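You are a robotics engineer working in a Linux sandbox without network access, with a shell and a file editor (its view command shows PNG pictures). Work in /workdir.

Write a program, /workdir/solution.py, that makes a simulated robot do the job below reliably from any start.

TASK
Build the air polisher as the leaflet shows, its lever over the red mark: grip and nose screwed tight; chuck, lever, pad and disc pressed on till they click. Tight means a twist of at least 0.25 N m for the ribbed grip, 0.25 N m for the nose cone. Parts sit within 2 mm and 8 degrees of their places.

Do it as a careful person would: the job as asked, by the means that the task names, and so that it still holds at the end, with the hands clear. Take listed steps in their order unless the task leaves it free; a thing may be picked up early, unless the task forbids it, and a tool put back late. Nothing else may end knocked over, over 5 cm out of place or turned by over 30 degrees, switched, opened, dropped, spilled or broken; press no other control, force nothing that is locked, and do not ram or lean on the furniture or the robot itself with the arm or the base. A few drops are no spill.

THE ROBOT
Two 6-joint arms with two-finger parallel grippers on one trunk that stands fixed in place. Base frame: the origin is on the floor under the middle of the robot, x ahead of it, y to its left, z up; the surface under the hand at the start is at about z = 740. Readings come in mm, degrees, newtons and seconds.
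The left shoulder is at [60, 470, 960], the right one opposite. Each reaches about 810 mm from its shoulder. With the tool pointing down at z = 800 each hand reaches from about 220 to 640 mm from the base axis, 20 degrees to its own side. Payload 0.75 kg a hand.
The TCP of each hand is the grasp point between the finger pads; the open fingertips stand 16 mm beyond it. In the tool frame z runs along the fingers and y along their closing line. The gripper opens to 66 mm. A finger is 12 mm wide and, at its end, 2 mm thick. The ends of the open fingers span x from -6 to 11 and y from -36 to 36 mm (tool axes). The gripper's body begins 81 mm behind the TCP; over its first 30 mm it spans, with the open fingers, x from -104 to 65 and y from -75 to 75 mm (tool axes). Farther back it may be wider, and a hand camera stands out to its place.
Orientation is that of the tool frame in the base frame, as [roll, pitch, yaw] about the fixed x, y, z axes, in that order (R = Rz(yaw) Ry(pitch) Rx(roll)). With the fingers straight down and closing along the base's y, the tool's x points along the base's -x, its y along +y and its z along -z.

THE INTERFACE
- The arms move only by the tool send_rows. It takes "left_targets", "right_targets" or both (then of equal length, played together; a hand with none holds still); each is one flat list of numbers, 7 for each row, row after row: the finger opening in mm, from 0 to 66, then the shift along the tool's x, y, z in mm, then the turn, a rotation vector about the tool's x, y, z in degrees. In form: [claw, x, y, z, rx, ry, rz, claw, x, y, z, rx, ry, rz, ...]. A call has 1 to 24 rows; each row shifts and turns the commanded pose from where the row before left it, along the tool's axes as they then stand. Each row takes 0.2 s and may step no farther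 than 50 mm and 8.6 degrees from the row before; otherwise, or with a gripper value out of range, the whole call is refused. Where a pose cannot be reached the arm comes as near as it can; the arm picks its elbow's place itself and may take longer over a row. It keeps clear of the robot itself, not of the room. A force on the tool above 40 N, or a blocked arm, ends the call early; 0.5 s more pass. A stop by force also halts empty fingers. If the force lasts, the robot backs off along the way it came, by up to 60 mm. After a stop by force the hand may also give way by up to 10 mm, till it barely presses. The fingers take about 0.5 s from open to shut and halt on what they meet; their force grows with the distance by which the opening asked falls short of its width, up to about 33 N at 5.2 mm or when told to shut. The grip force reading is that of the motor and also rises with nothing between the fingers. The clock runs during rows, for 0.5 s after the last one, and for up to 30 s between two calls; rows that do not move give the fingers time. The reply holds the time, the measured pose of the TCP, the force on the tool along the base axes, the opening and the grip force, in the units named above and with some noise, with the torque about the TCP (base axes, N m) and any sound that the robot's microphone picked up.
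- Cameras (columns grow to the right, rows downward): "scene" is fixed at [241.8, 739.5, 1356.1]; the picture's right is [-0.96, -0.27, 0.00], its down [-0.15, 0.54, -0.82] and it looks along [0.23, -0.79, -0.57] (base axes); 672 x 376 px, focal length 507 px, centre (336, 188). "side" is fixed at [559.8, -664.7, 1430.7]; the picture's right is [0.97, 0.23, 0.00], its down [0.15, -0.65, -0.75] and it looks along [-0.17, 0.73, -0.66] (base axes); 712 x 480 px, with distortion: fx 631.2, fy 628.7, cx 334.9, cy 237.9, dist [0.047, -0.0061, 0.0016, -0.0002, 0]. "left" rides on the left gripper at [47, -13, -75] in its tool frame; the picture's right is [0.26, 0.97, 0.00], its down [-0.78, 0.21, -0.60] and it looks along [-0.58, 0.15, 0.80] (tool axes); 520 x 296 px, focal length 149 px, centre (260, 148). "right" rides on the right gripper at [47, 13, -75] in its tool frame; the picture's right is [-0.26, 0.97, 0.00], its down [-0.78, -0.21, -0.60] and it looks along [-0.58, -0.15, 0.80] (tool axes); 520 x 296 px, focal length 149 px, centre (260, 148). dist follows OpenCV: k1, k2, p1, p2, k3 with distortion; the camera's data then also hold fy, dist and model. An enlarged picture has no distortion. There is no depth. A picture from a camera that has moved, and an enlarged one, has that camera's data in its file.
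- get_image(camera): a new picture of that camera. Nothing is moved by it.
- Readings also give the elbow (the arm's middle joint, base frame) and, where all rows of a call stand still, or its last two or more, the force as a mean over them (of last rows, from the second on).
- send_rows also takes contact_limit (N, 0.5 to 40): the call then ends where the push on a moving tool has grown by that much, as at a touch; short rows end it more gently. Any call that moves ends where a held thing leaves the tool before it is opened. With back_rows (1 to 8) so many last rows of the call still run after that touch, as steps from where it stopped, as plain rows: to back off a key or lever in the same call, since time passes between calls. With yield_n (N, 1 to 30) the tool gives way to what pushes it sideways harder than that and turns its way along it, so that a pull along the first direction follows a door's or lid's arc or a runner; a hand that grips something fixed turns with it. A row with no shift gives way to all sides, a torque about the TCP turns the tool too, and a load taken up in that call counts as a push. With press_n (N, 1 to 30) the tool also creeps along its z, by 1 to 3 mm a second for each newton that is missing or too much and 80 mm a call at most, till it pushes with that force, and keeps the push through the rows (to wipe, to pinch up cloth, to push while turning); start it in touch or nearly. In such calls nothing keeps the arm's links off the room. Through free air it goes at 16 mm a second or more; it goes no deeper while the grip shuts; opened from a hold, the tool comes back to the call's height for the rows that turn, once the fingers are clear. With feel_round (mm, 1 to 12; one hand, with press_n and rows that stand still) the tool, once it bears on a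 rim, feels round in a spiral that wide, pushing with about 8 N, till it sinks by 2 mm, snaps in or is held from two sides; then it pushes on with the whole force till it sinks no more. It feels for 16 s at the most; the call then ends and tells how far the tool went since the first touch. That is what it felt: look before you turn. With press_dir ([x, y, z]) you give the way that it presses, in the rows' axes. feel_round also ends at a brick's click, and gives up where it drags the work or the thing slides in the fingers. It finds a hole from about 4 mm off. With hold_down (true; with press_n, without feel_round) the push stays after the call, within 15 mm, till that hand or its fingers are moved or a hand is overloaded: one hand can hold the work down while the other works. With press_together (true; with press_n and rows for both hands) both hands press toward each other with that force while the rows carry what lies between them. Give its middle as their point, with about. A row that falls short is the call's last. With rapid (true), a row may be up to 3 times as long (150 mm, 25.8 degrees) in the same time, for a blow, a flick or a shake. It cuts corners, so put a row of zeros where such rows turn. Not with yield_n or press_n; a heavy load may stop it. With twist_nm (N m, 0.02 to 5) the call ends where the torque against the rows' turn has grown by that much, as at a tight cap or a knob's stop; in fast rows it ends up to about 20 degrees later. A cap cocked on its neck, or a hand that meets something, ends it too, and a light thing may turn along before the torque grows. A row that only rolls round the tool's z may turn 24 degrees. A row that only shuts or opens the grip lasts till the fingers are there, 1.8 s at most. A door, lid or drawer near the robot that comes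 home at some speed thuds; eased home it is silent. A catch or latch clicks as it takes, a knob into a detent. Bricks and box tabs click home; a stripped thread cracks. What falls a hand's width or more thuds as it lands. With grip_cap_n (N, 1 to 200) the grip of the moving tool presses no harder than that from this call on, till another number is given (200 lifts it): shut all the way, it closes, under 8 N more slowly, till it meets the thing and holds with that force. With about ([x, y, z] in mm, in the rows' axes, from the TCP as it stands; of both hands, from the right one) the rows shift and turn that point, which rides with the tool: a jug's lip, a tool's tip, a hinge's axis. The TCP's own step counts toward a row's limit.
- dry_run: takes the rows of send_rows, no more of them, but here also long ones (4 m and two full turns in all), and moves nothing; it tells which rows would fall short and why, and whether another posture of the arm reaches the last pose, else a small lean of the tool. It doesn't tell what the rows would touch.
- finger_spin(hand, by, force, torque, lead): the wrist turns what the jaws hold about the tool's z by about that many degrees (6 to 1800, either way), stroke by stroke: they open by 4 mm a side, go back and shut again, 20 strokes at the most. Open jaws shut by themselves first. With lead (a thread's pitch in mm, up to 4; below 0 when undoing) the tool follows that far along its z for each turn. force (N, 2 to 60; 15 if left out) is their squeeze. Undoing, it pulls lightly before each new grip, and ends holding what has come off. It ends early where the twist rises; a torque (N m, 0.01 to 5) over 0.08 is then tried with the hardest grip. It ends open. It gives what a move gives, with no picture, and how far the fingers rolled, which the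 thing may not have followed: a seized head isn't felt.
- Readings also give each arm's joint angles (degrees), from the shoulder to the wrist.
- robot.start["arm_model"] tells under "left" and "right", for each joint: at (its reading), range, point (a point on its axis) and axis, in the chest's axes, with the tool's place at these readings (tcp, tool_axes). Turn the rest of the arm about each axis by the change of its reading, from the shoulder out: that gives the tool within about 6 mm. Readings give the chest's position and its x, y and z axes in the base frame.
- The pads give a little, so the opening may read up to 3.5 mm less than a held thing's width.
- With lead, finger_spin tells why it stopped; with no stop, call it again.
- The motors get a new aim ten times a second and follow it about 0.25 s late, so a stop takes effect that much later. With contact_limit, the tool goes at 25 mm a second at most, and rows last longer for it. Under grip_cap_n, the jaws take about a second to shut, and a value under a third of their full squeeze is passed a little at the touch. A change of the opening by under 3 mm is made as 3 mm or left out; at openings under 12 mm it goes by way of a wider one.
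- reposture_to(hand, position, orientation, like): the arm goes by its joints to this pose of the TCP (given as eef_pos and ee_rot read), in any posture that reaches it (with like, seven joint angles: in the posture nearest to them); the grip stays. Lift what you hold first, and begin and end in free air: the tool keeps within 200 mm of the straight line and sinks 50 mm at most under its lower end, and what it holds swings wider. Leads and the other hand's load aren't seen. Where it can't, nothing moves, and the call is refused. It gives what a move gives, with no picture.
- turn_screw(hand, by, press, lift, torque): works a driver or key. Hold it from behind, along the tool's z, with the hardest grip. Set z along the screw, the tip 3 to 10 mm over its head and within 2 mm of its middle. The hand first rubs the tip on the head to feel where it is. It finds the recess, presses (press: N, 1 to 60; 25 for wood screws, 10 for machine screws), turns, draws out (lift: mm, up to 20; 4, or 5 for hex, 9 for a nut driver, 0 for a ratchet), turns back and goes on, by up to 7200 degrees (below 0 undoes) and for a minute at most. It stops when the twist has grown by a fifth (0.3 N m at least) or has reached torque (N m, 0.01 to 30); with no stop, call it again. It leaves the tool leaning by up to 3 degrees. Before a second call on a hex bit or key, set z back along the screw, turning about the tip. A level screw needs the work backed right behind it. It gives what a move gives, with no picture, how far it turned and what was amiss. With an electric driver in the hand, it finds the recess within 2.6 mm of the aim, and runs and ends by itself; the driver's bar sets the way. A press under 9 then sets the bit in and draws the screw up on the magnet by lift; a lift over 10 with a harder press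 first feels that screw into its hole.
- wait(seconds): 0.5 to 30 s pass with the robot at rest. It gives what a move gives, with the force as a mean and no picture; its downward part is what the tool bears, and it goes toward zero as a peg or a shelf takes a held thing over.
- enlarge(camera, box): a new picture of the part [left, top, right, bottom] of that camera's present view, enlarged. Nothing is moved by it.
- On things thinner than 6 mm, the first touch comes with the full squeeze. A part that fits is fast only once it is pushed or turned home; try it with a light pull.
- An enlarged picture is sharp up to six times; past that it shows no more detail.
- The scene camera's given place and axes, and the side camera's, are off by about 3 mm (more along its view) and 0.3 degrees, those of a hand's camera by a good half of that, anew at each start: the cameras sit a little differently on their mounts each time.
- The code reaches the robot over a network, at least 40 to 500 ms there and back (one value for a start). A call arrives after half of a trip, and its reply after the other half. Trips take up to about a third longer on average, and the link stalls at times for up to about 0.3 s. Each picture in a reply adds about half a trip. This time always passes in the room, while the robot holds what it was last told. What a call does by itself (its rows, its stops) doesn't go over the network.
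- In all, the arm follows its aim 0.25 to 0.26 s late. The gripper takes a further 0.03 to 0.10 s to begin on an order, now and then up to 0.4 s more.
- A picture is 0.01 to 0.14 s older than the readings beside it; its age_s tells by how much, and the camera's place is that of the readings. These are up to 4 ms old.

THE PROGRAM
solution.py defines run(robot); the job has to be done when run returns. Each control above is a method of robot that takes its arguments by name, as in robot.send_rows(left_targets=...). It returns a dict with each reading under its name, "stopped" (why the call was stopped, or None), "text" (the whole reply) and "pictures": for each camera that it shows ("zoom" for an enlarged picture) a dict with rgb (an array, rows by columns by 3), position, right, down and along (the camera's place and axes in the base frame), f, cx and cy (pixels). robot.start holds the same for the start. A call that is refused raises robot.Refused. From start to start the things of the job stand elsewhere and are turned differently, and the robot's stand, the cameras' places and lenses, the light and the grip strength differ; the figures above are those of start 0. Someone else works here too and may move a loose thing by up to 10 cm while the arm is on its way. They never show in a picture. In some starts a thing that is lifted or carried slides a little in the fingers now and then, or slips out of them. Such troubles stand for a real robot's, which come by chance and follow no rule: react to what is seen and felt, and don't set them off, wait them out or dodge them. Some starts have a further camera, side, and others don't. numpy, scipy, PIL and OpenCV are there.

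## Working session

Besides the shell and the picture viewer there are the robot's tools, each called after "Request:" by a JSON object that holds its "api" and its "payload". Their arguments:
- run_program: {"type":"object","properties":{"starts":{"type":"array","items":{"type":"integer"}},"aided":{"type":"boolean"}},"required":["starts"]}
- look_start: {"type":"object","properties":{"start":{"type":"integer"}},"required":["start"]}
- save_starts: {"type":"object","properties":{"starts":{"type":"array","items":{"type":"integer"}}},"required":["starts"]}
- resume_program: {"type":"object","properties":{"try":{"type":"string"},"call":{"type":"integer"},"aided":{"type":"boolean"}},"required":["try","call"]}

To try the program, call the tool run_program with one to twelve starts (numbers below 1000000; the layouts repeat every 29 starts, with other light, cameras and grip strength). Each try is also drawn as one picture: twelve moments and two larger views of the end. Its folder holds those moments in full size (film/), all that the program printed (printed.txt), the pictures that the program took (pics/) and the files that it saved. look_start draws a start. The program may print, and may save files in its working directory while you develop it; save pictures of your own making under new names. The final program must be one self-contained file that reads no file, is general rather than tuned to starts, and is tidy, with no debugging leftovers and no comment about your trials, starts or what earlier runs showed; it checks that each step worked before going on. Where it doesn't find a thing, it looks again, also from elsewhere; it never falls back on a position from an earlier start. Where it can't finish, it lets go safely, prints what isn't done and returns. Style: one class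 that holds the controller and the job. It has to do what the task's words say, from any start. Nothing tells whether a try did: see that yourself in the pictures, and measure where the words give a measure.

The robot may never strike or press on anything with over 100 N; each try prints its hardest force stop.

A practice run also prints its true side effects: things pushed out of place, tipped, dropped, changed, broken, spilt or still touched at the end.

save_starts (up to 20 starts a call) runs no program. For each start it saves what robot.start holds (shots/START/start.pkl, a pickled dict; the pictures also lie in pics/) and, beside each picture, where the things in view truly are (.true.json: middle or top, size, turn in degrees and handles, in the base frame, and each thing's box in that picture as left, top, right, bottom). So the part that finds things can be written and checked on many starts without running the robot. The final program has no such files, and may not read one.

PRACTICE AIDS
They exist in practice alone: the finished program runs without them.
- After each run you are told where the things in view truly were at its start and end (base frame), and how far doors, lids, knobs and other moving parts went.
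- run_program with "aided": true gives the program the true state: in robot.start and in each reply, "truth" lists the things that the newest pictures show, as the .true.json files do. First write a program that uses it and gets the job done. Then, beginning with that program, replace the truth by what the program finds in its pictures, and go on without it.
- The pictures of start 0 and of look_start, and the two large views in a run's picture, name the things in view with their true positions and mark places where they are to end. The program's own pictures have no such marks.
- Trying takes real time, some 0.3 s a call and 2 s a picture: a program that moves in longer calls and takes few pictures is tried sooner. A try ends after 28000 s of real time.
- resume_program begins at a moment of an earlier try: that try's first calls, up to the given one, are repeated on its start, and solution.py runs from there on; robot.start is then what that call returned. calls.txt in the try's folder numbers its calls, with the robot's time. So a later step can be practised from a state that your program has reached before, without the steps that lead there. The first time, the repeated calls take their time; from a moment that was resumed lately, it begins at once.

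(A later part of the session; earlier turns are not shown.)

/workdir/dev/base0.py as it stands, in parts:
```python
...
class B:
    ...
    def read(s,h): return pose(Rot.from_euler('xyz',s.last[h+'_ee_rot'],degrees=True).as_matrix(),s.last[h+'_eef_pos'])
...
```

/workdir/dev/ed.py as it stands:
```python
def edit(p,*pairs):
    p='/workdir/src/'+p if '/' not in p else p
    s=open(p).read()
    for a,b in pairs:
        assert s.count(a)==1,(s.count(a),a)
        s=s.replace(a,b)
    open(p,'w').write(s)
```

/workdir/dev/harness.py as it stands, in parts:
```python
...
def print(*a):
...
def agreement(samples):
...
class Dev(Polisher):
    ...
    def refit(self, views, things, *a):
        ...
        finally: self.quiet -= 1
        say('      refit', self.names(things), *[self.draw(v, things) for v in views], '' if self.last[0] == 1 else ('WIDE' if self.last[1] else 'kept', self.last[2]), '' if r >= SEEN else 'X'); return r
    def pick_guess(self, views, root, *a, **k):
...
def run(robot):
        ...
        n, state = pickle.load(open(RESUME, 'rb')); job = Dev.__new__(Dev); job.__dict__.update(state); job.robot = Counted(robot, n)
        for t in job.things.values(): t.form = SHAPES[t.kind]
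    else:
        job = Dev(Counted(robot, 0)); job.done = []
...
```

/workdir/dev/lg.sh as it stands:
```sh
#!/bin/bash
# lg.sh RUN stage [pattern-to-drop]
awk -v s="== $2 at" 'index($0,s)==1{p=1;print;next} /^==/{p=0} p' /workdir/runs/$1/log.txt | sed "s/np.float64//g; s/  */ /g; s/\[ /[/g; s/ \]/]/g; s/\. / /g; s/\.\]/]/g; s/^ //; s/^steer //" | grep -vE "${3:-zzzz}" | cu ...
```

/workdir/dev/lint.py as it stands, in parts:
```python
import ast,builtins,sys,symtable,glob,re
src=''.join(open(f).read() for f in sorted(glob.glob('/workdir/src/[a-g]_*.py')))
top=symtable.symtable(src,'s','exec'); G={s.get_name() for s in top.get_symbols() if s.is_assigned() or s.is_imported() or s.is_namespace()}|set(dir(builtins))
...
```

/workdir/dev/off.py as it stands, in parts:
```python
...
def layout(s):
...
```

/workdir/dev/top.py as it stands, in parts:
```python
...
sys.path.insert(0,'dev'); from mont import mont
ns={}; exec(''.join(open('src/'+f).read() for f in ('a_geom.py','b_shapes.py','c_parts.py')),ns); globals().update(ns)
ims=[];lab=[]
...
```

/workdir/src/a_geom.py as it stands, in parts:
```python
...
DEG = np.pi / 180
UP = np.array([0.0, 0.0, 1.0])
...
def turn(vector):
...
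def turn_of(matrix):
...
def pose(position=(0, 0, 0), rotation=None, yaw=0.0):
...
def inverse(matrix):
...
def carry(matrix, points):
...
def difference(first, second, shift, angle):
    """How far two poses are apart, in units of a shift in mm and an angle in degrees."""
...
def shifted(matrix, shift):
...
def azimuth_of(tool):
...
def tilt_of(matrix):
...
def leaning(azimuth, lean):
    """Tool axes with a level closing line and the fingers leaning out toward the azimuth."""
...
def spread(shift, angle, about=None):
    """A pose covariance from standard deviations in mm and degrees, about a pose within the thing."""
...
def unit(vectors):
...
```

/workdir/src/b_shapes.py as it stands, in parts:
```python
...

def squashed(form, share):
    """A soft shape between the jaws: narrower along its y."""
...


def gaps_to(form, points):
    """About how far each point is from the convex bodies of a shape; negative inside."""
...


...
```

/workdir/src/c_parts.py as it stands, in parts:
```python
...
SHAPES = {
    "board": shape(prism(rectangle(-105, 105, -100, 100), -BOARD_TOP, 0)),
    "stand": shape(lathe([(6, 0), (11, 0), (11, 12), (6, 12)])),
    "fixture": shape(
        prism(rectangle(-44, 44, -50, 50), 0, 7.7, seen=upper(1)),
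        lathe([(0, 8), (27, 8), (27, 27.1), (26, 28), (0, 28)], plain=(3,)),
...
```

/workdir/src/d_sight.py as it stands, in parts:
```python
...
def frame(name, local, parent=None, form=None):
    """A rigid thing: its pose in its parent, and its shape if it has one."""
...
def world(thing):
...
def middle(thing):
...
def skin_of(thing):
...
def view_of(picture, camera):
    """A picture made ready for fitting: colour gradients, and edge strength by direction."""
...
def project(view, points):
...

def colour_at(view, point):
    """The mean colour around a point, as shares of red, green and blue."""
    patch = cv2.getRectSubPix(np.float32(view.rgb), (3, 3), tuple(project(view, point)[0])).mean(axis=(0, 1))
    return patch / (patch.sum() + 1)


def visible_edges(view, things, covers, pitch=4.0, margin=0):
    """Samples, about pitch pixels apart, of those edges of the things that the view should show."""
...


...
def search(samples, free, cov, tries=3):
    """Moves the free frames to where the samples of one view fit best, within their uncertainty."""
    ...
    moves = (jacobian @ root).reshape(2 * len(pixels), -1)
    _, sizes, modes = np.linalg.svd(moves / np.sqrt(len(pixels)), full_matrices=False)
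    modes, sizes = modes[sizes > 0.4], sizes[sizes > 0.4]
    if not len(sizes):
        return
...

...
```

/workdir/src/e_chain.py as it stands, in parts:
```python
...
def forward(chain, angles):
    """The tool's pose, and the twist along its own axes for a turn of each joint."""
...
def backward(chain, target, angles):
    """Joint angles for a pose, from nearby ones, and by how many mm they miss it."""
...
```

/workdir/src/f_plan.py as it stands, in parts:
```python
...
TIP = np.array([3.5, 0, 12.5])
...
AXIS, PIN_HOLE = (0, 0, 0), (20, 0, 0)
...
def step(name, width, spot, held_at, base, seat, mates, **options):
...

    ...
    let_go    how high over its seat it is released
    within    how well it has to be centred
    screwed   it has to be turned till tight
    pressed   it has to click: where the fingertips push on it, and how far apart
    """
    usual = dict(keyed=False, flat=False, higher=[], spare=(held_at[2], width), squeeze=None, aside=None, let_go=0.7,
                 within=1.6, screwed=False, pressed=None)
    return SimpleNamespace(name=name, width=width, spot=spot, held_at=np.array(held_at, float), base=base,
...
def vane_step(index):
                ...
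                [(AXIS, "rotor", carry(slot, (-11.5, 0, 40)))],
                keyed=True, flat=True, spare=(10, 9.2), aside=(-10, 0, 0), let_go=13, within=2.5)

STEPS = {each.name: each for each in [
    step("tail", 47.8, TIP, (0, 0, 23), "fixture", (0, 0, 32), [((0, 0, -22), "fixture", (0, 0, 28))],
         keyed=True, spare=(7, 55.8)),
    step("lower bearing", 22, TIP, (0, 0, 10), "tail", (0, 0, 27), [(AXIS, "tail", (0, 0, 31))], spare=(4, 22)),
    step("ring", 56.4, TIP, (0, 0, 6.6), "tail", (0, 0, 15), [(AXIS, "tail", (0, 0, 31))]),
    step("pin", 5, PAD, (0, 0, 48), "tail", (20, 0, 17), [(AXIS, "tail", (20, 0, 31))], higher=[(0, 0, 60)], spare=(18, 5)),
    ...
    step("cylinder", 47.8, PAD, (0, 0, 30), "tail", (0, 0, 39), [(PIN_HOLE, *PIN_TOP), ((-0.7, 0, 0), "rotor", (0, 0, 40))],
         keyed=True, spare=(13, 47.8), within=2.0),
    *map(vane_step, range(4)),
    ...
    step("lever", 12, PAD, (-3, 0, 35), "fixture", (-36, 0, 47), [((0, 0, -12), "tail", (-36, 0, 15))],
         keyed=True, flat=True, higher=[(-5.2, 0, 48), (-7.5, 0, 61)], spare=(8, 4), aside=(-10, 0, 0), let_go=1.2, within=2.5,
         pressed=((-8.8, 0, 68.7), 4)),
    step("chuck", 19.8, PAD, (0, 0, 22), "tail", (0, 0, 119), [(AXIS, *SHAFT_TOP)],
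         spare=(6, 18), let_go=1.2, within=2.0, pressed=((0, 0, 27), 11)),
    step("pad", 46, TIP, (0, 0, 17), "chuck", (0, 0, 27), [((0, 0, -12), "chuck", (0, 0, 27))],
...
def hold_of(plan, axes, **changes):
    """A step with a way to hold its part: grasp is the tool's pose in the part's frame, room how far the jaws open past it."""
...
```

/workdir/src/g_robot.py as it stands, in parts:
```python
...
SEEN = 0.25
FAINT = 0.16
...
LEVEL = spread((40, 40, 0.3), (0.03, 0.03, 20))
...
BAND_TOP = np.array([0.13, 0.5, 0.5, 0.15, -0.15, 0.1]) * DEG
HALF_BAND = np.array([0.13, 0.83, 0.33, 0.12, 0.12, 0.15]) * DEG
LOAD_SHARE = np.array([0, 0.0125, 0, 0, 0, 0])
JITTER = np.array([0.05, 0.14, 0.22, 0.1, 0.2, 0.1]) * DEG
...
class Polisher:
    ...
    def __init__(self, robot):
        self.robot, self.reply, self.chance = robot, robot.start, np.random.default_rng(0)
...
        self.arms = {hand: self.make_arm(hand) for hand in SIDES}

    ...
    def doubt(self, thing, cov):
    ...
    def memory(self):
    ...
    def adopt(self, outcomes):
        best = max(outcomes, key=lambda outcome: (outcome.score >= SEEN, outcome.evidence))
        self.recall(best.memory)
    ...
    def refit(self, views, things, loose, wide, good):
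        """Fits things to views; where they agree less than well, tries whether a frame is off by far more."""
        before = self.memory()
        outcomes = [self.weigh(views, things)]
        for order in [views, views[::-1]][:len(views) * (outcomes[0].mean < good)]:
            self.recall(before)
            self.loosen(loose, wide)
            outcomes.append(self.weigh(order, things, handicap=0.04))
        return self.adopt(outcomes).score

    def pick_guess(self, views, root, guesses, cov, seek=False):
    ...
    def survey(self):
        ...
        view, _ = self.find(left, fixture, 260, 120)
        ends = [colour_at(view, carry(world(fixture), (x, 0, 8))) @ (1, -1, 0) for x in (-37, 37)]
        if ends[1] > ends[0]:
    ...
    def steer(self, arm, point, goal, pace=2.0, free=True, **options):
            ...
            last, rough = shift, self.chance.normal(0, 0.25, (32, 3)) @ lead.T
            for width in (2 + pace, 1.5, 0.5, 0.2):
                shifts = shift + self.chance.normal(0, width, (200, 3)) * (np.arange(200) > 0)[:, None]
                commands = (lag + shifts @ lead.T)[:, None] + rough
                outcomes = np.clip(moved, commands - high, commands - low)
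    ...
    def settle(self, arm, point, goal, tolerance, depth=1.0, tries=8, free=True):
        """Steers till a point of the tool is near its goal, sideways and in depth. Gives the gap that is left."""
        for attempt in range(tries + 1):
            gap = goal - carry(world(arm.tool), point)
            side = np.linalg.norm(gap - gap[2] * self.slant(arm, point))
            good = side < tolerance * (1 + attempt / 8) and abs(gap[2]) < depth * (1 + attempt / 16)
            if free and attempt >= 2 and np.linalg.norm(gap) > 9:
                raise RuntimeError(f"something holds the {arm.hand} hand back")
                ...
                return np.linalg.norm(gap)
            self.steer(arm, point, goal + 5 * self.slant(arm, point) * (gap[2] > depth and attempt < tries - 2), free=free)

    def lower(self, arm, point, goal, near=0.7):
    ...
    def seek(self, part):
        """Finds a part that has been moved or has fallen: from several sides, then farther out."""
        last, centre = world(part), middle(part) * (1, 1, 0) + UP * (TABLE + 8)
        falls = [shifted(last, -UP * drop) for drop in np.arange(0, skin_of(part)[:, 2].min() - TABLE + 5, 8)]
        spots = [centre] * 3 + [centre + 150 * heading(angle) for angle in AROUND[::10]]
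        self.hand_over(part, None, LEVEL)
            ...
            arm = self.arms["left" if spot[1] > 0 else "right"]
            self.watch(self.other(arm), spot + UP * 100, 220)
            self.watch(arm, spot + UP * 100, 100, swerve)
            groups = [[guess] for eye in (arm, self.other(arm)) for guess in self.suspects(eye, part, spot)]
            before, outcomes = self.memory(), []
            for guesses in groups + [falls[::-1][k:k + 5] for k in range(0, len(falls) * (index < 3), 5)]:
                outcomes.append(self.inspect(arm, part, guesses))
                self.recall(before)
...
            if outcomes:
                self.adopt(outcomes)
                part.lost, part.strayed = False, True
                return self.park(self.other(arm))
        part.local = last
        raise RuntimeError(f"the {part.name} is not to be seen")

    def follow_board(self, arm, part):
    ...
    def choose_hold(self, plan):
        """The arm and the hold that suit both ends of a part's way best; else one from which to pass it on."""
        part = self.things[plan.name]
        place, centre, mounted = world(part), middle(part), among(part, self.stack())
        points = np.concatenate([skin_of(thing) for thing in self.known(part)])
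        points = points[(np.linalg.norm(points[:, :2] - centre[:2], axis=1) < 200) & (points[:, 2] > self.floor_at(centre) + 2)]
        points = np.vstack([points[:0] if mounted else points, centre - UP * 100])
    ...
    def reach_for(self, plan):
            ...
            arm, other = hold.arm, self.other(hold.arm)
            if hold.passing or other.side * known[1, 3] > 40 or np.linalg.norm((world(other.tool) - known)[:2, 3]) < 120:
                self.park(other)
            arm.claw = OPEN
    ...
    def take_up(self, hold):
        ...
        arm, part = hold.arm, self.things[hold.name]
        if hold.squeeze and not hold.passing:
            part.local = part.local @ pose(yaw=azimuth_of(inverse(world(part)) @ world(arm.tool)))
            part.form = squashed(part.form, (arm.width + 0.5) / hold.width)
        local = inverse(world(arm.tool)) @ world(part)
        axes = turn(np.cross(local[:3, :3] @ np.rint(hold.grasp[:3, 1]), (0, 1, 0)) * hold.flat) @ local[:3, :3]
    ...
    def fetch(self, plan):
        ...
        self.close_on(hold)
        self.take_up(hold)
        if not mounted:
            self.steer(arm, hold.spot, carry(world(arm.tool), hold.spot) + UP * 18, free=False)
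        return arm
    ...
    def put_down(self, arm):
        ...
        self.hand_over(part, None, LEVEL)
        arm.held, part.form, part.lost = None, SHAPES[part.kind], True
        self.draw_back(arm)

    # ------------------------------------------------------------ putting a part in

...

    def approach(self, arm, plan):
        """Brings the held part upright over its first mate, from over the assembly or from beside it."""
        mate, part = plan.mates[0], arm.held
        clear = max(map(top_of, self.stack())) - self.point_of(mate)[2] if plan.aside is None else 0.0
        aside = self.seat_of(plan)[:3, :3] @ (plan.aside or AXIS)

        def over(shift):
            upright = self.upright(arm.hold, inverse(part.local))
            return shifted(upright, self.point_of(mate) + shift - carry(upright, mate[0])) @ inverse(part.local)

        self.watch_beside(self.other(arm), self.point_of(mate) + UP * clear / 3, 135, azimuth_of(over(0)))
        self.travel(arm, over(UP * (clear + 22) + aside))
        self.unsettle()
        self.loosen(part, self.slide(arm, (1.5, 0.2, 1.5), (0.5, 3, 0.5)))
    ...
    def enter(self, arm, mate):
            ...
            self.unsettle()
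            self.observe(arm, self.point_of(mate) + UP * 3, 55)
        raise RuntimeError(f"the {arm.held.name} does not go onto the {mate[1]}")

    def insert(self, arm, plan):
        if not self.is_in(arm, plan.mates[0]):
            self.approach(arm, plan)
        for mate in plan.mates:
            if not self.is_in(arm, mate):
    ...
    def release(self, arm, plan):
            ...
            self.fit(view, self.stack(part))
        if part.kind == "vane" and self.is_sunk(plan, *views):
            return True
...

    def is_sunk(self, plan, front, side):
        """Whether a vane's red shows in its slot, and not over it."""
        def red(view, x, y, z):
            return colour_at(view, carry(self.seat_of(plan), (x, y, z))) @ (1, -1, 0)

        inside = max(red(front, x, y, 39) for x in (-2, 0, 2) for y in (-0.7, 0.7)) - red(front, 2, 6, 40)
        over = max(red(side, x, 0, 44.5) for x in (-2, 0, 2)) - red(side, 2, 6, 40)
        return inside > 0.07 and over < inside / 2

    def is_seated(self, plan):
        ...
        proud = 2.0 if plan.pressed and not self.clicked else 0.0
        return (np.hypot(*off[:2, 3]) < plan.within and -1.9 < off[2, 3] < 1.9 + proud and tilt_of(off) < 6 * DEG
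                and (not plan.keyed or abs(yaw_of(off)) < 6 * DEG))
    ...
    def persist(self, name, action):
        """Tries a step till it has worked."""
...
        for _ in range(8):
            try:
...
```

View /workdir/dev/m1.png

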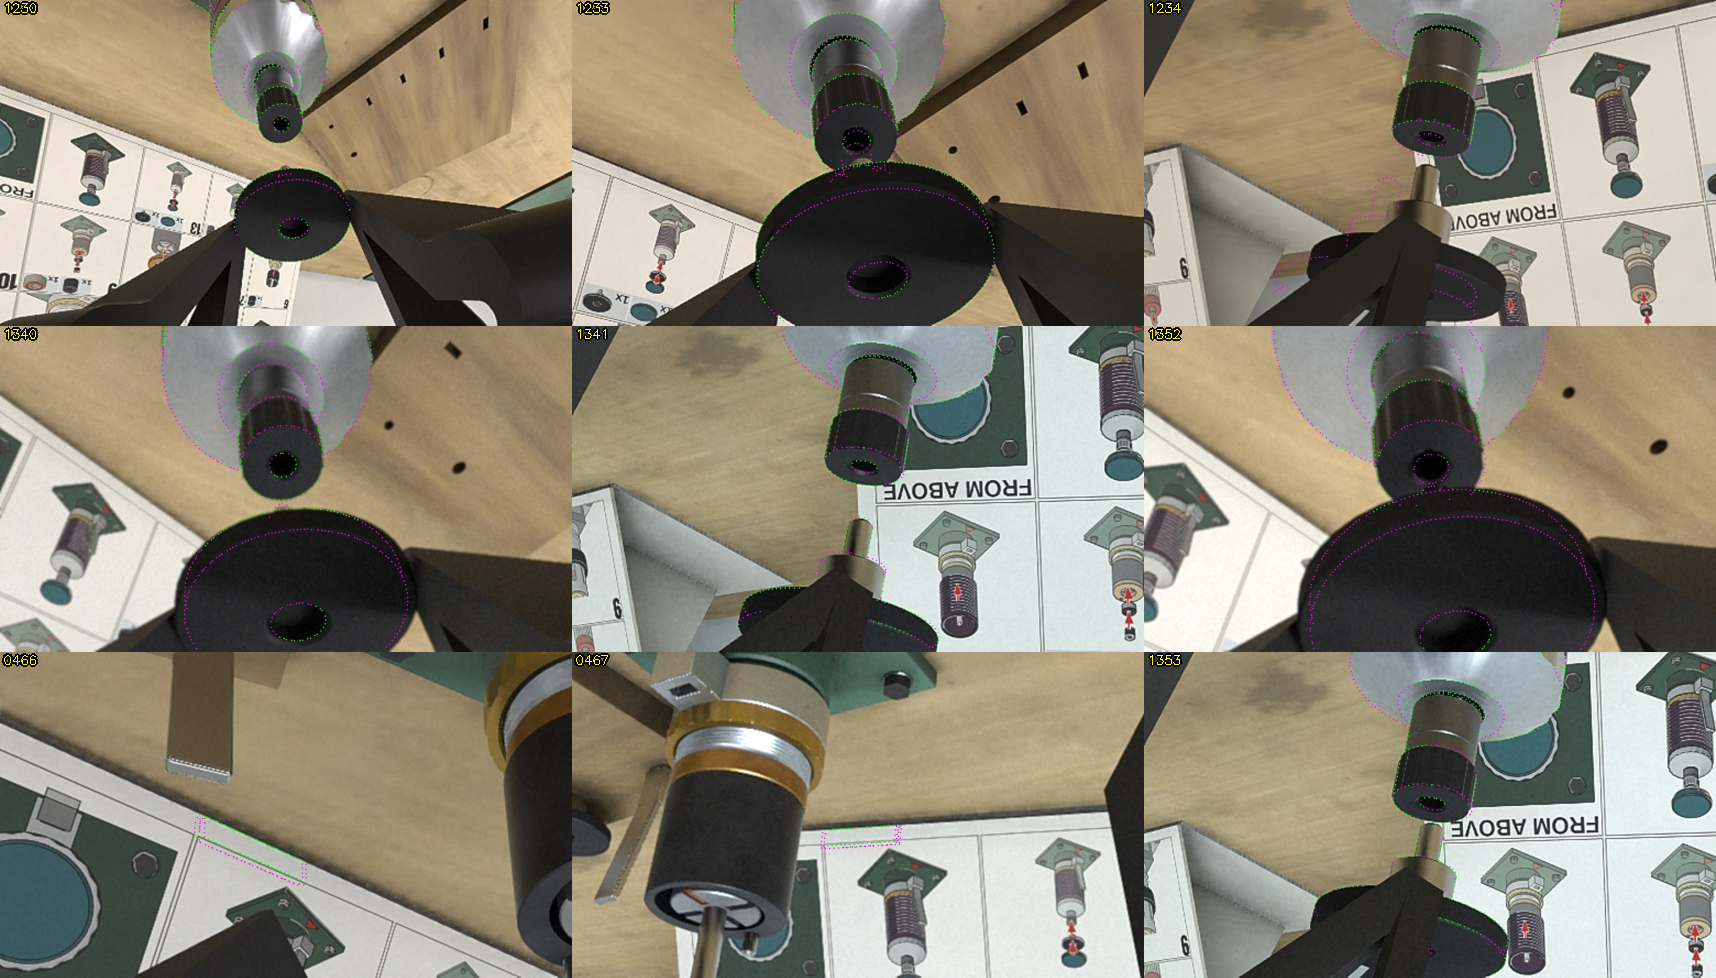

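```bash
cd /workdir && dev/lg.sh 033_start9 "tail" '^settle|^guess|^refit|^fit' 110 | grep -B9 -A2 "^!!"; echo; dev/lg.sh 033_start9 "ring" '^settle|^guess' 110 | grep -B16 "^!!"; echo; dev/lg.sh 033_start13 "lever" '^settle|^guess' 110 | grep -B14 "^!!"
```

```text
== tail at call 12, time 22, real 35
hold right cost 1.6 lean 25 az 50 world-lean 25 at [0 0 23] spot [3.5 0 12.5] room 20 4s
travel #13 r [389 -126 841] off [-1 3 2] q [46 22 108 12 23 -20]
#17 r [-0.5 1.6 7.2] -> [0.1 0.4 0.9] F [0.1, 0.4, 3.2]
#18 r [0.1 0.4 3.9] -> [-0 -1.1 -2.2] F [-2.6, -2.4, 2.2]
#19 r [-1.3 -2.3 -7.2] -> [4.2 2.3 3.1] F [-1.6, -2.1, -1.6]
!! tail: something holds the right hand back; trying again
hold right cost 4.4 lean 25 az 10 world-lean 25 at [0 0 23] spot [3.5 0 12.5] room 20 3s
travel #23 r [389 -124 841] off [-1 1 -2] q [54 24 105 -26 31 58]

hold right cost 3.1 lean 20 az 0 world-lean 20 at [0 0 6.6] spot [3.5 0 12.5] room 20 3s
travel #96 r [392 -265 807] off [1 0 1] q [38 17 125 -26 20 55]
fit right board+7 #97R n=311 0.53 
refit ring #97R n=153 0.53 
fit right board+7 #99R n=216 0.46 
refit ring #99R n=267 0.46 
#100 r [-1.6 3.2 6.3] -> [-0.3 1.9 0.4] F [-0.7, 2.0, 2.3]
#101 r [-0.3 1.9 0.4] -> [-0.1 0.3 0.1] F [-1.3, -0.8, 1.4]
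#102 r [-0.1 0.3 3.1] -> [0.2 0.9 2] F [0.2, -0.2, 2.4]
#103 r [0.2 0.9 2] -> [0.3 1.1 -0.3] F [-0.1, 0.5, 1.9]
#104 r [0.3 1.1 -0.3] -> [0.1 0.5 -0.9] F [0.0, 2.1, 0.4]
#105 r [0.1 0.5 -0.9] -> [-0.8 0.6 -1.1] F [0.4, 0.6, -0.6]
#106 r [-2.8 -0.9 -6.1] -> [-1.8 -1 -0.7] F [-1.1, 0.3, -3.1]
#107 r [0.3 0.5 4.3] -> [2.7 2.1 6.2] F [-0.8, -2.3, -2.3]
#108 r [2.7 2.1 6.2] -> [2.7 2 6.5] F [-0.5, -0.1, -3.3]
#109 r [2.7 2 6.5] -> [3 2.2 6.9] F [0.6, 0.7, -3.1]
!! ring: the jaws do not get round the ring; trying again

== lever at call 1619, time 2886, real 6150
hold right cost 3.7 lean 25 az 0 world-lean 25 at [-3 0 35] spot [2.5 0 7] room 20 0s
travel #1622 r [509 -134 869] off [-1 2 -2] q [44 38 74 -25 57 67]
fit right board+4 #1623R n=191 0.43 
refit lever #1623R n=62 0.40 
fit right board+4 #1625R n=219 0.50 
refit lever #1625R n=131 0.42 
#1626 r [0.1 -0.8 7.3] -> [-0.2 -1.1 -3.3] F [-2.1, -1.7, 2.2]
#1627 r [-1.3 -2.2 -8.3] -> [2.6 1.2 3.5] F [-4.0, -4.1, -0.4]
!! lever: something holds the right hand back; trying again
```

```bash
cd /workdir && cat > dev/stall.py <<'EOF'
import sys,re,glob,numpy as np
R=[]
for f in sorted(glob.glob('/workdir/runs/%s_start*/log.txt'%sys.argv[1])):
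    prev=None
    for l in open(f):
        if l.lstrip().startswith('steer'):
            v=[float(x) for x in re.findall(r'-?\d+\.?\d*(?:e-?\d+)?',l.split('[',1)[1])]
            a,b,F=np.array(v[:3]),np.array(v[3:6]),v[6:9]
            R.append((*a,*b,F[2],0 if prev is None else prev)); prev=b[2]-a[2]
        elif 'travel' in l or 'grip' in l: prev=None
R=np.array(R)
for name,m in (('down after up',(R[:,2]>3)&(R[:,7]>1)),('down otherwise',(R[:,2]>3)&(R[:,7]<=1)),('up',(R[:,2]<-3)&(R[:,2]>-12))):
    r=R[m]; stall=(abs(r[:,5])>0.8*abs(r[:,2]))&(r[:,5]*r[:,2]>0)
    print(name,len(r),'stalls',stall.sum(),'free stalls',(stall&(r[:,6]<1)).sum(),'z err pct',np.percentile(r[:,5],(5,25,50,75,95)).round(1),'xy err',np.percentile(np.hypot(r[:,3],r[:,4]),(50,90)).round(1))
EOF
python dev/stall.py 033; ls dev | tr '\n' ' '
```

```text
down after up 184 stalls 26 free stalls 18 z err pct [-1.4  0.5  1.7  3.   4.9] xy err [0.9 2.1]
down otherwise 1147 stalls 67 free stalls 26 z err pct [-2.  -0.3  0.8  2.3  4.4] xy err [0.9 1.8]
up 180 stalls 2 free stalls 1 z err pct [-2.6 -0.8  0.4  1.4  3.5] xy err [1.  2.2]
armdata.pkl armfit.py base0.py bundle.py c1.py c2.py c3.py c4.py c5.py c6.py cams.pkl cams2.pkl downs.py e1.py e2.py e3.py e4.py e5.py e6.py e7.py e8.py e9.py ed.py fall.py fing.py fing2.py fingX.pkl fix.pkl fix.py fr.py fr2.py fr3.py fr4.py fx.py hand.py harness.py lay.py leaf.png leaf.py lg.sh lib.py lint.py m1.png m2.png meas.py mont.py off.py old plot.py prof.py q17.pkl reach.py rect.py stall.py t1.py top.py tr.py v1.py x1.py x2.py 
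```

```bash
cd /workdir && cat > dev/mock.py <<'EOF'
exec(open('/workdir/dev/off.py').read())
np.set_printoptions(precision=2)
class Mock:
    Refused=KeyError
    def __init__(s,job,rng):
        s.job=job; s.rng=rng; s.q={h:a.angles.copy() for h,a in job.arms.items()}; s.aim={h:a.aim.copy() for h,a in job.arms.items()}; s.c={h:a.angles.copy() for h,a in job.arms.items()}
        s.mid=rng.normal(0,1,6)*[.03,.3,.15,.08,.08,.03]*DEG; s.scale=np.exp(rng.normal(0,.2,6)); s.n=0
    def send_rows(s,**k):
        s.n+=1; r=dict(text='',stopped=None,time=0)
        for h,a in s.job.arms.items():
            j=s.rng.normal(0,0.6,6)*JITTER
            for row in np.reshape(k.get(h+'_targets',[]),(-1,7)):
                s.aim[h]=s.aim[h]@pose(row[1:4],turn(row[4:]*DEG)); s.c[h]=backward(a.chain,s.aim[h],s.c[h])[0]
                half=(HALF_BAND+LOAD_SHARE*s.q[h]); mid=BAND_TOP-half+s.mid+j; half=half*s.scale
                s.q[h]=np.clip(s.q[h],s.c[h]-mid-half,s.c[h]-mid+half)
            P=forward(a.chain,s.q[h])[0]
            r.update({h+'_eef_pos':P[:3,3],h+'_ee_rot':Rotation.from_matrix(P[:3,:3]).as_euler('xyz',degrees=True),h+'_grip_width':66.,h+'_wrist_force':[0,0,0]})
        return r
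res=[]
for k in range(int(sys.argv[1])):
    rng=np.random.default_rng(k); job=layout(k%20); job.robot=Mock(job,rng); arm=job.arms['right']; job.things={}
    for rep in range(4):
        p=np.array([rng.uniform(380,560),rng.uniform(-250,0),rng.uniform(765,900)]); ax=leaning(job.bearing(arm,p),28*DEG)
        job.travel(arm,pose(p+UP*40,ax)); job.glide(arm,pose(p+UP*9,ax)); n=job.robot.n
        try:
            job.settle(arm,TIP*0,p+UP*3,1,2); g1=job.settle(arm,TIP*0,p,0.5,0.9); n1=job.robot.n-n
            job.steer(arm,TIP*0,p+UP*8); n=job.robot.n; g2=job.settle(arm,TIP*0,p,0.5,0.9); res.append((n1,g1,job.robot.n-n,g2))
        except RuntimeError as e: print(e)
res=np.array(res); print(res.mean(0),np.percentile(res,95,axis=0),res.max(0))
EOF
time python dev/mock.py 25
cat > dev/e1.py <<'EOF'
exec(open('/workdir/dev/ed.py').read())
edit('g_robot.py',
('''            for width in (2 + pace, 1.5, 0.5, 0.2):
                shifts = shift + self.chance.normal(0, width, (200, 3)) * (np.arange(200) > 0)[:, None]
''','''            for width, stretch in ((2 + pace, 0), (1.5, 9), (1.5, 0), (0.5, 0), (0.2, 0)):
                trials = self.chance.normal(0, width, (200, 3)) + self.chance.normal(0, stretch, (200, 1)) * unit(slope[:, 1])
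                shifts = shift + trials * (np.arange(200) > 0)[:, None]
'''),
('''        for attempt in range(tries + 1):
            gap = goal - carry(world(arm.tool), point)
''','''        aim = goal
        for attempt in range(tries + 1):
            gap = goal - carry(world(arm.tool), point)
'''),
('''            if free and attempt >= 2 and np.linalg.norm(gap) > 9:''','''            if free and attempt >= 2 and np.linalg.norm(gap + aim - goal) > 9:'''),
('''            self.steer(arm, point, goal + 5 * self.slant(arm, point) * (gap[2] > depth and attempt < tries - 2), free=free)
''','''            aim = goal + 5 * self.slant(arm, point) * (gap[2] > depth and attempt < tries - 2)
            self.steer(arm, point, aim, free=free)
'''))
EOF
python dev/e1.py; time python dev/mock.py 25
```

```text
something holds the right hand back
something holds the right hand back
something holds the right hand back
something holds the right hand back
[3.74 0.69 2.9  0.7 ] [7.   1.12 6.25 1.21] [10.    1.66  8.    1.77]
[3.39 0.64 2.89 0.69] [7.   1.06 6.05 1.25] [11.    1.23  8.    2.93]
real	0m15.606s
user	0m15.407s
sys	0m0.110s

real	0m16.690s
user	0m16.718s
sys	0m0.044s
```

```bash
cd /workdir && cat > dev/e1.py <<'EOF'
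exec(open('/workdir/dev/ed.py').read())
edit('d_sight.py',
('''    _, sizes, modes = np.linalg.svd(moves / np.sqrt(len(pixels)), full_matrices=False)
    modes, sizes = modes[sizes > 0.4], sizes[sizes > 0.4]
''','''    powers, modes = np.linalg.eigh(moves.T @ moves / len(pixels))
    modes, sizes = modes.T[powers > 0.16][::-1], np.sqrt(powers[powers > 0.16])[::-1]
'''),
('''def colour_at(view, point):
    """The mean colour around a point, as shares of red, green and blue."""
    patch = cv2.getRectSubPix(np.float32(view.rgb), (3, 3), tuple(project(view, point)[0])).mean(axis=(0, 1))
    return patch / (patch.sum() + 1)
''','''def redness(view, point):
    """By what share of its brightness red exceeds green around a point."""
    red, green, blue = cv2.getRectSubPix(np.float32(view.rgb), (3, 3), tuple(project(view, point)[0])).mean(axis=(0, 1))
    return (red - green) / (red + green + blue + 1)


def contrast(view, thing):
    """How much the picture within a thing's outline differs from that around it, which printed lines do not."""
    mask = np.zeros(view.size[::-1], np.uint8)
    cv2.fillConvexPoly(mask, cv2.convexHull(np.int32(np.clip(project(view, skin_of(thing))[0], -5000, 5000))), 1)
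    inner, near, far = (change(mask, np.ones((size, size), np.uint8)) > 0
                        for change, size in ((cv2.erode, 5), (cv2.dilate, 9), (cv2.dilate, 25)))
    if not inner.any() or not (far & ~near).any():
        return 0.0
    around = np.median(view.rgb[far & ~near], axis=0)
    return np.percentile(np.abs(view.rgb[inner] - around).mean(axis=1), 75) / (around.mean() + 10)
'''))
edit('g_robot.py',('''colour_at(view, carry(world(fixture), (x, 0, 8))) @ (1, -1, 0) for''','''redness(view, carry(world(fixture), (x, 0, 8))) for'''))
EOF
python dev/e1.py; cat > dev/t2.py <<'EOF'
exec(open('/workdir/dev/off.py').read())
import re
np.set_printoptions(precision=2)
def load(run,n):
    d=pickle.load(open('%s/ov/%04d.pkl'%(run,n),'rb')); v=view_of(dict(rgb=d['rgb'],f=d['f'],cx=d['centre'][0]+.5,cy=d['centre'][1]+.5),frame('c',d['camera'])); return v,d
if sys.argv[1]=='seek':
  for run in sorted(glob.glob('/workdir/runs/03[23]_start*')):
    seen=set(); out=[]
    for l in open(run+'/log.txt'):
        m=re.match(r'\s+guess (.*?) #(\d+)[LR] n=(\d+) ([\d.]+) #(\d+)[LR] n=(\d+) ([\d.]+)',l)
        if 'SEEK' in l: on=True; out=[]
        if m and 'on' in dir() and on and min(float(m[4]),float(m[7]))>0.16 and m[2] not in seen:
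            seen.add(m[2]); c=[]
            for n in (int(m[2]),int(m[5])):
                v,d=load(run,n); k,P=d['things'][m[1]]; c.append(contrast(v,frame('t',P,None,SHAPES[k])))
            out.append('%.2f/%.2f:%.2f/%.2f'%(float(m[4]),float(m[7]),*c)); name=m[1]
        if 'FOUND' in l: on=False; print(run[-11:],name,' '.join(out[:4]))
else:
  for run in sorted(glob.glob('/workdir/runs/033_start*')):
    L=open(run+'/log.txt').read().split('\n'); out=[]
    for i,l in enumerate(L):
        if l.startswith('== vane'): name=l[3:9]
        if 'sunk' in l:
            r=[]
            for x in L[i-2:i]:
                v,d=load(run,int(re.search(r'#(\d+)',x)[1])); S=d['things']['rotor'][1]@STEPS[name].seat
                grey=min(redness(v,carry(S,(10.2+x,y,40))) for x in (-7,7) for y in (-7,7))
                r.append((max(redness(v,carry(S,(x,y,39))) for x in (-2,0,2) for y in (-.7,.7))-grey, np.median([redness(v,carry(S,(x,0,45))) for x in (-2,0,2)])-grey))
            out.append('%.2f,%.2f|%.2f,%.2f'%(r[0][0],r[1][0],r[0][1],r[1][1]))
    print(run[-8:],'  '.join(out))
EOF
python dev/t2.py seek; python dev/t2.py sunk
```

```text
/032_start3 cylinder 0.36/0.54:0.64/0.66 0.35/0.54:0.64/0.66 0.35/0.53:0.64/0.66 0.35/0.45:0.64/0.67
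/032_start3 chuck 0.38/0.31:0.52/0.50 0.39/0.31:0.53/0.50 0.64/0.47:0.49/0.65 0.66/0.43:0.49/0.65
/032_start4 tail 0.60/0.40:0.68/0.34 0.49/0.31:0.61/0.40 0.49/0.31:0.63/0.40 0.48/0.31:0.63/0.39
/032_start4 lever 0.56/0.35:0.26/0.17 0.52/0.31:0.27/0.18 0.52/0.18:0.23/0.25 0.47/0.22:0.28/0.33
/032_start7 vane 1 0.65/0.64:0.30/0.36 0.65/0.62:0.30/0.36 0.64/0.62:0.31/0.35 0.65/0.64:0.31/0.36
033_start13 tail 0.51/0.41:0.64/0.57 0.44/0.28:0.50/0.45 0.44/0.30:0.49/0.39 0.32/0.28:0.66/0.54
033_start13 cylinder 0.43/0.45:0.79/0.82 0.41/0.40:0.78/0.82 0.48/0.56:0.78/0.82 0.44/0.47:0.79/0.82
033_start13 cylinder 0.31/0.40:0.71/0.75
033_start13 nose 0.47/0.47:1.04/0.85 0.45/0.42:1.03/0.84 0.45/0.43:1.03/0.85 0.44/0.42:1.04/0.84
033_start16 pad 0.50/0.53:0.63/0.75 0.49/0.53:0.63/0.75 0.42/0.50:0.63/0.75 0.50/0.53:0.63/0.75
/033_start2 lower plate 0.54/0.48:0.35/0.47 0.49/0.44:0.35/0.47 0.48/0.45:0.35/0.47 0.48/0.43:0.35/0.47
/033_start6 lower plate 0.43/0.49:0.24/0.50 0.40/0.44:0.24/0.51 0.40/0.46:0.24/0.51 0.42/0.48:0.25/0.50
/033_start6 nose 0.47/0.40:1.14/0.85 0.48/0.40:1.13/0.85 0.47/0.39:1.13/0.84 0.48/0.40:1.14/0.84
/033_start9 vane 1 0.45/0.39:0.40/0.44
3_start0 0.20,0.16|0.12,0.00  0.22,0.17|0.11,0.01  0.23,0.20|0.14,0.23  0.21,0.17|0.04,0.00
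_start13 0.22,0.15|0.10,-0.00  0.23,0.15|0.05,0.00  0.23,0.14|0.07,-0.00  0.22,0.15|0.11,0.00
_start16 0.21,0.14|0.09,0.00  0.25,0.13|0.03,0.00  0.23,0.14|0.09,0.00  0.22,0.14|0.07,0.00
3_start2 0.20,0.15|0.04,0.00  0.24,0.14|0.10,0.00  0.22,0.14|0.04,0.00  0.23,0.16|0.10,0.00
3_start6 0.23,0.14|0.06,0.00  0.23,0.15|0.07,0.00  0.23,0.15|0.12,0.00  0.22,0.15|0.05,0.00
3_start9 
```

```bash
cd /workdir && dev/lg.sh 033_start13 "cylinder" '^settle|^#[0-9]+ [lr] |^fit|^refit pin|^grip' 125 | awk '/FOUND/{n++} n>=1' | grep -v "^guess.* 0\.0[0-9] " | head -42
```

```text
FOUND [489.2 246.3 776.6] tilt 0 67s
hold left cost 1.8 lean 25 az -40 world-lean 25 at [0 0 30] spot [2.5 0 7] room 20 1s
travel #432 l [489 247 840] off [-2 0 -2] q [30 23 107 -10 25 15]
refit cylinder #433L n=185 0.50 
refit cylinder #435L n=350 0.53 
travel #440 r [421 -93 949] off [-1 -0 -1] q [46 17 93 -1 43 -0]
travel #442 l [494 5 962] off [1 1 -6] q [49 46 41 -7 68 11]
refit cylinder #443L n=240 0.56 #444R n=111 0.76 
guess cylinder #443L n=240 0.56 #444R n=111 0.75 0 [165, 163, 154, 148, 129, 140, 138, 138, 140, 139, 138, 141, 143, 143, 145
refit cylinder #446L n=402 0.56 #447R n=177 0.74 
enter pin
refit cylinder #453L n=374 0.50 #454R n=185 0.61 
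refit cylinder #463L n=372 0.50 #464R n=183 0.67 
in [-0.33 1.3 -2.76]
enter rotor
refit cylinder #478L n=335 0.45 #479R n=116 0.67 ('WIDE', [-27, 141, 142]) 
SLID [1.24 0.01 -1.26] [-0.5 -16.79 -0.17]
refit cylinder #488L n=386 0.45 #489R n=129 0.67 ('WIDE', [34, 162, 161]) 
SLID [0.17 0.19 -0.18] [0.39 -5.08 -0.19]
refit cylinder #502L n=398 0.46 #503R n=131 0.66 
refit cylinder #506L n=419 0.43 #507R n=143 0.61 
in [0.55 0.82 -7.39]
down [0.69 -0.96 11] [-8.4, 7.0, 11.1]
placed cylinder [0.22 -1.24 3.88] [-11.07 -15.62 2] False tail yaw 1.3
hold left cost 2.2 lean 25 az -40 world-lean 45 at [0 0 30] spot [2.5 0 7] room 20 0s
travel #519 r [300 -210 980] off [-0 2 -1] q [57 -9 119 -23 55 58]
travel #522 l [483 10 904] off [1 2 4] q [52 35 80 -34 25 40]
refit cylinder #523L n=142 0.40 
refit cylinder #525L n=338 0.31 
travel #533 r [423 -93 949] off [-1 -2 -1] q [46 17 93 0 43 -1]
travel #535 l [495 5 961] off [-0 -1 1] q [49 46 41 -5 68 9]
refit cylinder #536L n=246 0.55 #537R n=107 0.74 
refit cylinder #539L n=397 0.55 #540R n=171 0.70 
enter pin
refit cylinder #548L n=349 0.54 #549R n=187 0.58 
refit cylinder #558L n=363 0.52 #559R n=183 0.65 
in [-0.07 0.31 -6.6]
enter rotor
refit cylinder #564L n=313 0.54 #565R n=134 0.02 ('kept', [105, 87, 80]) 
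refit cylinder #567L n=300 0.57 #568R n=135 0.02 ('kept', [106, 88, 40]) 
refit cylinder #575L n=290 0.56 #576R n=143 0.64 
refit cylinder #585L n=320 0.55 #586R n=143 0.68 
```

```bash
cd /workdir && cat > dev/e1.py <<'EOF'
exec(open('/workdir/dev/ed.py').read())
import re
def cut(p,start,end):
    p='/workdir/src/'+p; s=open(p).read(); a=s.index(start); b=s.index(end,a); open(p,'w').write(s[:a]+s[b:])
cut('d_sight.py','def contrast','def visible_edges')
cut('b_shapes.py','def squashed','def gaps_to')
edit('f_plan.py',('''    within    how well it has to be centred
''',''),('''let_go=0.7,
                 within=1.6, screwed''','''let_go=0.7,
                 screwed'''),('let_go=13, within=2.5)','let_go=13)'),('spare=(13, 47.8), within=2.0)','spare=(13, 47.8))'),('let_go=1.2, within=2.5,','let_go=1.2,'),('let_go=1.2, within=2.0,','let_go=1.2,'))
edit('g_robot.py',
('''        if hold.squeeze and not hold.passing:
            part.local = part.local @ pose(yaw=azimuth_of(inverse(world(part)) @ world(arm.tool)))
            part.form = squashed(part.form, (arm.width + 0.5) / hold.width)
''',''),
('''        arm.held, part.form, part.lost = None, SHAPES[part.kind], True
        self.draw_back(arm)

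''','''        arm.held, part.lost = None, True
        self.draw_back(arm)

'''),
('''        arm.held, part.form, part.lost = None, SHAPES[part.kind], True
''','''        arm.held, part.lost = None, True
'''),
('< plan.within and','< 2.5 and'),
('''        """Fits things to views; where they agree less than well, tries whether a frame is off by far more."""
        before = self.memory()
        outcomes = [self.weigh(views, things)]
        for order in [views, views[::-1]][:len(views) * (outcomes[0].mean < good)]:
            self.recall(before)
            self.loosen(loose, wide)
            outcomes.append(self.weigh(order, things, handicap=0.04))
        return self.adopt(outcomes).score
''','''        """Fits things to views, in either order; where they agree less than well, tries whether a frame is off by far more."""
        before, outcomes = self.memory(), []
        for widen in (0, 1):
            for order in [views, views[::-1]][:len(views)]:
                self.recall(before)
                self.loosen(loose, wide * widen)
                outcomes.append(self.weigh(order, things, handicap=0.04 * widen))
            if max(outcome.mean for outcome in outcomes) >= good:
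                break
        return self.adopt(outcomes).score
'''),
('(outcome.score >= SEEN, outcome.evidence))','(outcome.score >= SEEN, outcome.least > FAINT, outcome.evidence))'),
('''            if hold.passing or other.side * known[1, 3] > 40 or np.linalg.norm((world(other.tool) - known)[:2, 3]) < 120:
''','''            if hold.passing or arm.side * known[1, 3] < 70 or np.linalg.norm((world(other.tool) - known)[:2, 3]) < 120:
'''),
('''        part = self.things[plan.name]
        for _ in range(4):
''','''        part = self.things[plan.name]
        part.lost = part.lost or part.parent is None
        for _ in range(4):
'''),
# seek
('''            self.watch(self.other(arm), spot + UP * 100, 220)
            self.watch(arm, spot + UP * 100, 100, swerve)
''','''            self.park(self.other(arm))
            self.watch(arm, spot + UP * 100, 100, swerve)
            self.watch(self.other(arm), spot + UP * 100, 220)
'''),
('''                outcomes.append(self.inspect(arm, part, guesses))
                self.recall(before)
            outcomes = [outcome for outcome in outcomes if outcome.mean > SEEN and outcome.least > FAINT and outcome.count > 60]
            if outcomes:
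                self.adopt(outcomes)
                part.lost, part.strayed = False, True
                return self.park(self.other(arm))
        part.local = last
''','''                outcome = self.inspect(arm, part, guesses)
                missed = sum(np.linalg.norm(middle(part) - place) < 12 for place in self.sightings)
                outcomes += [outcome] * bool(outcome.mean > SEEN and outcome.least > FAINT and outcome.count > 60 and missed < 2)
                self.recall(before)
            if outcomes:
                self.adopt(outcomes)
                self.sightings.append(middle(part))
                part.lost, part.strayed = False, True
                return self.park(self.other(arm))
        part.local, self.sightings = last, []
'''),
('''from several sides, then farther out."""''','''from several sides, then farther out.

        A place where it has been seen twice already, without being got hold of, is passed over.
        """'''),
('''        self.cov, self.tracked, self.things, self.clicked, self.tried = np.zeros((0, 0)), [], {}, False, []
''','''        self.cov, self.tracked, self.things = np.zeros((0, 0)), [], {}
        self.clicked, self.tried, self.sightings = False, [], []
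'''),
('''troubled, self.clicked, self.tried = False, False, []
        for _ in range(8):''','''troubled, self.clicked, self.tried = False, False, []
        for _ in range(12):'''),
('''        self.take_up(hold)
        if not mounted:''','''        self.take_up(hold)
        self.sightings = []
        if not mounted:'''),
# approach
('''    def approach(self, arm, plan):
        """Brings the held part upright over its first mate, from over the assembly or from beside it."""
        mate, part = plan.mates[0], arm.held
        clear = max(map(top_of, self.stack())) - self.point_of(mate)[2] if plan.aside is None else 0.0
        aside = self.seat_of(plan)[:3, :3] @ (plan.aside or AXIS)

        def over(shift):
            upright = self.upright(arm.hold, inverse(part.local))
            return shifted(upright, self.point_of(mate) + shift - carry(upright, mate[0])) @ inverse(part.local)

        self.watch_beside(self.other(arm), self.point_of(mate) + UP * clear / 3, 135, azimuth_of(over(0)))
        self.travel(arm, over(UP * (clear + 22) + aside))
''','''    def over(self, arm, mate, shift):
        """The tool's pose in which the held part is upright, and off a mate by a shift."""
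        grasp = inverse(arm.held.local)
        upright = self.upright(arm.hold, grasp)
        return shifted(upright, self.point_of(mate) + shift - carry(upright, mate[0])) @ grasp

    def approach(self, arm, plan):
        """Brings the held part upright over its first mate, from over the assembly or from beside it."""
        mate, part, over = plan.mates[0], arm.held, partial(self.over, arm, plan.mates[0])
        clear = max(map(top_of, self.stack())) - self.point_of(mate)[2] if plan.aside is None else 0.0
        hover = over(UP * (clear + 22) + self.seat_of(plan)[:3, :3] @ (plan.aside or AXIS))
        moves = [partial(self.travel, arm, hover),
                 partial(self.watch_beside, self.other(arm), self.point_of(mate) + UP * clear / 3, 135, azimuth_of(hover))]
        for move in moves[::-1 if arm.side * world(arm.tool)[1, 3] > 50 else 1]:
            move()
'''),
('''            self.observe(arm, self.point_of(mate) + UP * 3, 55)
''','''            self.observe(arm, self.point_of(mate) + UP * 3, 55)
            if difference(world(arm.tool), self.over(arm, mate, 0), np.inf, 3.5) > 1:
                self.glide(arm, self.over(arm, mate, UP * 5), pace=4, free=False)
                self.observe(arm, self.point_of(mate) + UP * 3, 55)
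'''),
('''        if not self.is_in(arm, plan.mates[0]):
            self.approach(arm, plan)
''','''        if self.is_in(arm, plan.mates[0]) and tilt_of(world(arm.held)) < 7 * DEG:
            self.watch_beside(self.other(arm), self.point_of(plan.mates[-1]), 135, azimuth_of(world(arm.tool)))
        else:
            self.approach(arm, plan)
'''),
('''    def is_sunk(self, plan, front, side):
        """Whether a vane's red shows in its slot, and not over it."""
        def red(view, x, y, z):
            return colour_at(view, carry(self.seat_of(plan), (x, y, z))) @ (1, -1, 0)

        inside = max(red(front, x, y, 39) for x in (-2, 0, 2) for y in (-0.7, 0.7)) - red(front, 2, 6, 40)
        over = max(red(side, x, 0, 44.5) for x in (-2, 0, 2)) - red(side, 2, 6, 40)
        return inside > 0.07 and over < inside / 2
''','''    def is_sunk(self, plan, views):
        """Whether a vane's red shows in its slot, and not over it, against the grey of the rotor."""
        def reds(view, *axes):
            return [redness(view, carry(self.seat_of(plan), point)) for point in product(*axes)]

        greys = np.array([min(reds(view, (3, 17), (-7, 7), [40])) for view in views])
        inside = [max(reds(view, (-2, 0, 2), (-0.7, 0.7), [39])) for view in views] - greys
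        over = [np.median(reds(view, (-2, 0, 2), [0], [45])) for view in views] - greys
        return inside.max() > 0.1 and over.min() < 0.05
'''),
('self.is_sunk(plan, *views)','self.is_sunk(plan, views)'),
)
edit('/workdir/dev/harness.py',("('WIDE' if self.last[1] else 'kept', self.last[2])","('WIDE' if self.last[1] >= len(views) else 'kept%d' % self.last[1], self.last[2])"),
("'' if self.last[0] == 1 else","'' if self.last[0] == len(views) and max(self.last[2]) - min(self.last[2]) < 4 else"),
("        for t in job.things.values(): t.form = SHAPES[t.kind]\n","        job.__dict__.setdefault('sightings', [])\n        for t in job.things.values(): t.form = SHAPES[t.kind]\n"))
EOF
python dev/e1.py; python dev/lint.py | grep -v "^unused [a-z_]* [a-z]*$"
cat > dev/held.py <<'EOF'
# offline see_held on saved views: held.py RUN snap name hand n1 n2
exec(''.join(open(f).read() for f in sorted(__import__('glob').glob('/workdir/src/[a-g]_*.py'))))
import pickle,sys
np.set_printoptions(precision=2,suppress=True)
def restore(run,snap,name,hand,n1,n2,back=(0,0,0)):
    job=Polisher.__new__(Polisher); job.__dict__.update(pickle.load(open(f'/workdir/runs/{run}/snap_{snap}.pkl','rb'))[1]); job.robot=None
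    for t in job.things.values(): t.form=SHAPES[t.kind]; t.strayed=False
    arm=job.arms[hand]; views=[]
    for a,n in ((arm,n1),(job.other(arm),n2)):
        d=pickle.load(open('/workdir/runs/%s/ov/%04d.pkl'%(run,n),'rb')); k=0 if a.hand=='left' else 1
        T=d['tools'][k]; a.camera.local=inverse(T)@d['camera']; q=job.posture(a,T); a.angles=q; a.play=inverse(forward(a.chain,q+a.offsets)[0])@inverse(a.base.local)@T; a.tool.local=inverse(a.base.local)@T
        for f,P in zip(a.fingers,d['fingers'][2*k:2*k+2]): f.local=inverse(T)@P
        job.doubt(a.tool,spread(.15,.08))
        views.append(view_of(dict(rgb=d['rgb'],f=d['f'],cx=d['centre'][0]+.5,cy=d['centre'][1]+.5),a.camera))
    for k,t in job.things.items():
        if k!=name: t.local=d['things'][k][1] if t.parent is None else inverse(d['things'][t.parent.name][1])@d['things'][k][1]
    part=job.things[name]; arm.held=part; arm.hold=hold_of(STEPS[name],np.eye(3),arm=arm); job.hand_over(part,arm.tool,LEVEL,d['things'][name][1]); part.local=shifted(part.local,-np.array(back))
    job.doubt(part,job.slide(arm,(1.8,.35,1.8),(1.1,4,1.1)))
    return job,arm,views
if __name__=='__main__':
    for args in [('033_start0','turn_vane_3','vane 3','left',559,560,(4.6,0,5.39)),('033_start16','chuck','pad','right',1230,1231),('033_start16','chuck','pad','right',1233,1234,(3.5,.9,-8)),('033_start0','chuck','pad','right',1340,1341),('033_start0','chuck','pad','right',1352,1353)]:
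        job,arm,views=restore(*args); a=arm.held.local; ad=job.adopt
        job.adopt=lambda o:(print('  ',[(round(x.evidence),round(x.mean,2).item(),round(x.least,2).item()) for x in o]),ad(o))[1]
        job.see_held(arm,views); print(args[2],carry(arm.held.local,arm.hold.held_at)-carry(a,arm.hold.held_at),turn_of(arm.held.local@inverse(a))/DEG,[agreement(visible_edges(v,[arm.held],job.covers(v))).mean().round(2) for v in views])
EOF
python dev/held.py
```

```text
attrs {'reply', 'things', 'tried', 'cov', 'robot', 'sightings', 'tracked', 'clicked', 'chance', 'arms'}
unused methods {'build', '__init__'}
unused globals ['run']
max line 140 lines 2042
   [(47, 0.6, 0.41), (47, 0.6, 0.4)]
vane 3 [ 5.04 -0.06  3.98] [-0.25 -0.17  0.56] [np.float64(0.43), np.float64(0.74)]
   [(54, 0.41, 0.34), (53, 0.41, 0.34), (29, 0.31, 0.11), (46, 0.42, 0.34)]
pad [-0.3   0.43  0.18] [-0.19 -5.83  0.11] [np.float64(0.34), np.float64(0.51)]
   [(129, 0.53, 0.51), (134, 0.55, 0.51)]
pad [ 3.55  0.93 -7.95] [-0.54  0.05 -0.74] [np.float64(0.52), np.float64(0.58)]
   [(98, 0.47, 0.44), (100, 0.48, 0.41)]
pad [ 0.34 -0.17 -0.89] [ 0.74 -0.38 -0.27] [np.float64(0.42), np.float64(0.6)]
   [(107, 0.47, 0.4), (108, 0.47, 0.4)]
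pad [-0.13 -0.19 -0.47] [-0.65 -0.1   0.32] [np.float64(0.4), np.float64(0.61)]
```

```bash
cd /workdir && sed -i "s/559,560,(4.6,0,5.39))/559,560)/; s/1233,1234,(3.5,.9,-8))/1233,1234)/" dev/held.py && python dev/held.py | head -2
```

```text
   [(43, 0.53, 0.4), (48, 0.6, 0.39)]
vane 3 [ 0.93 -0.04 -0.67] [-0.11 -0.21  0.52] [np.float64(0.42), np.float64(0.75)]
```

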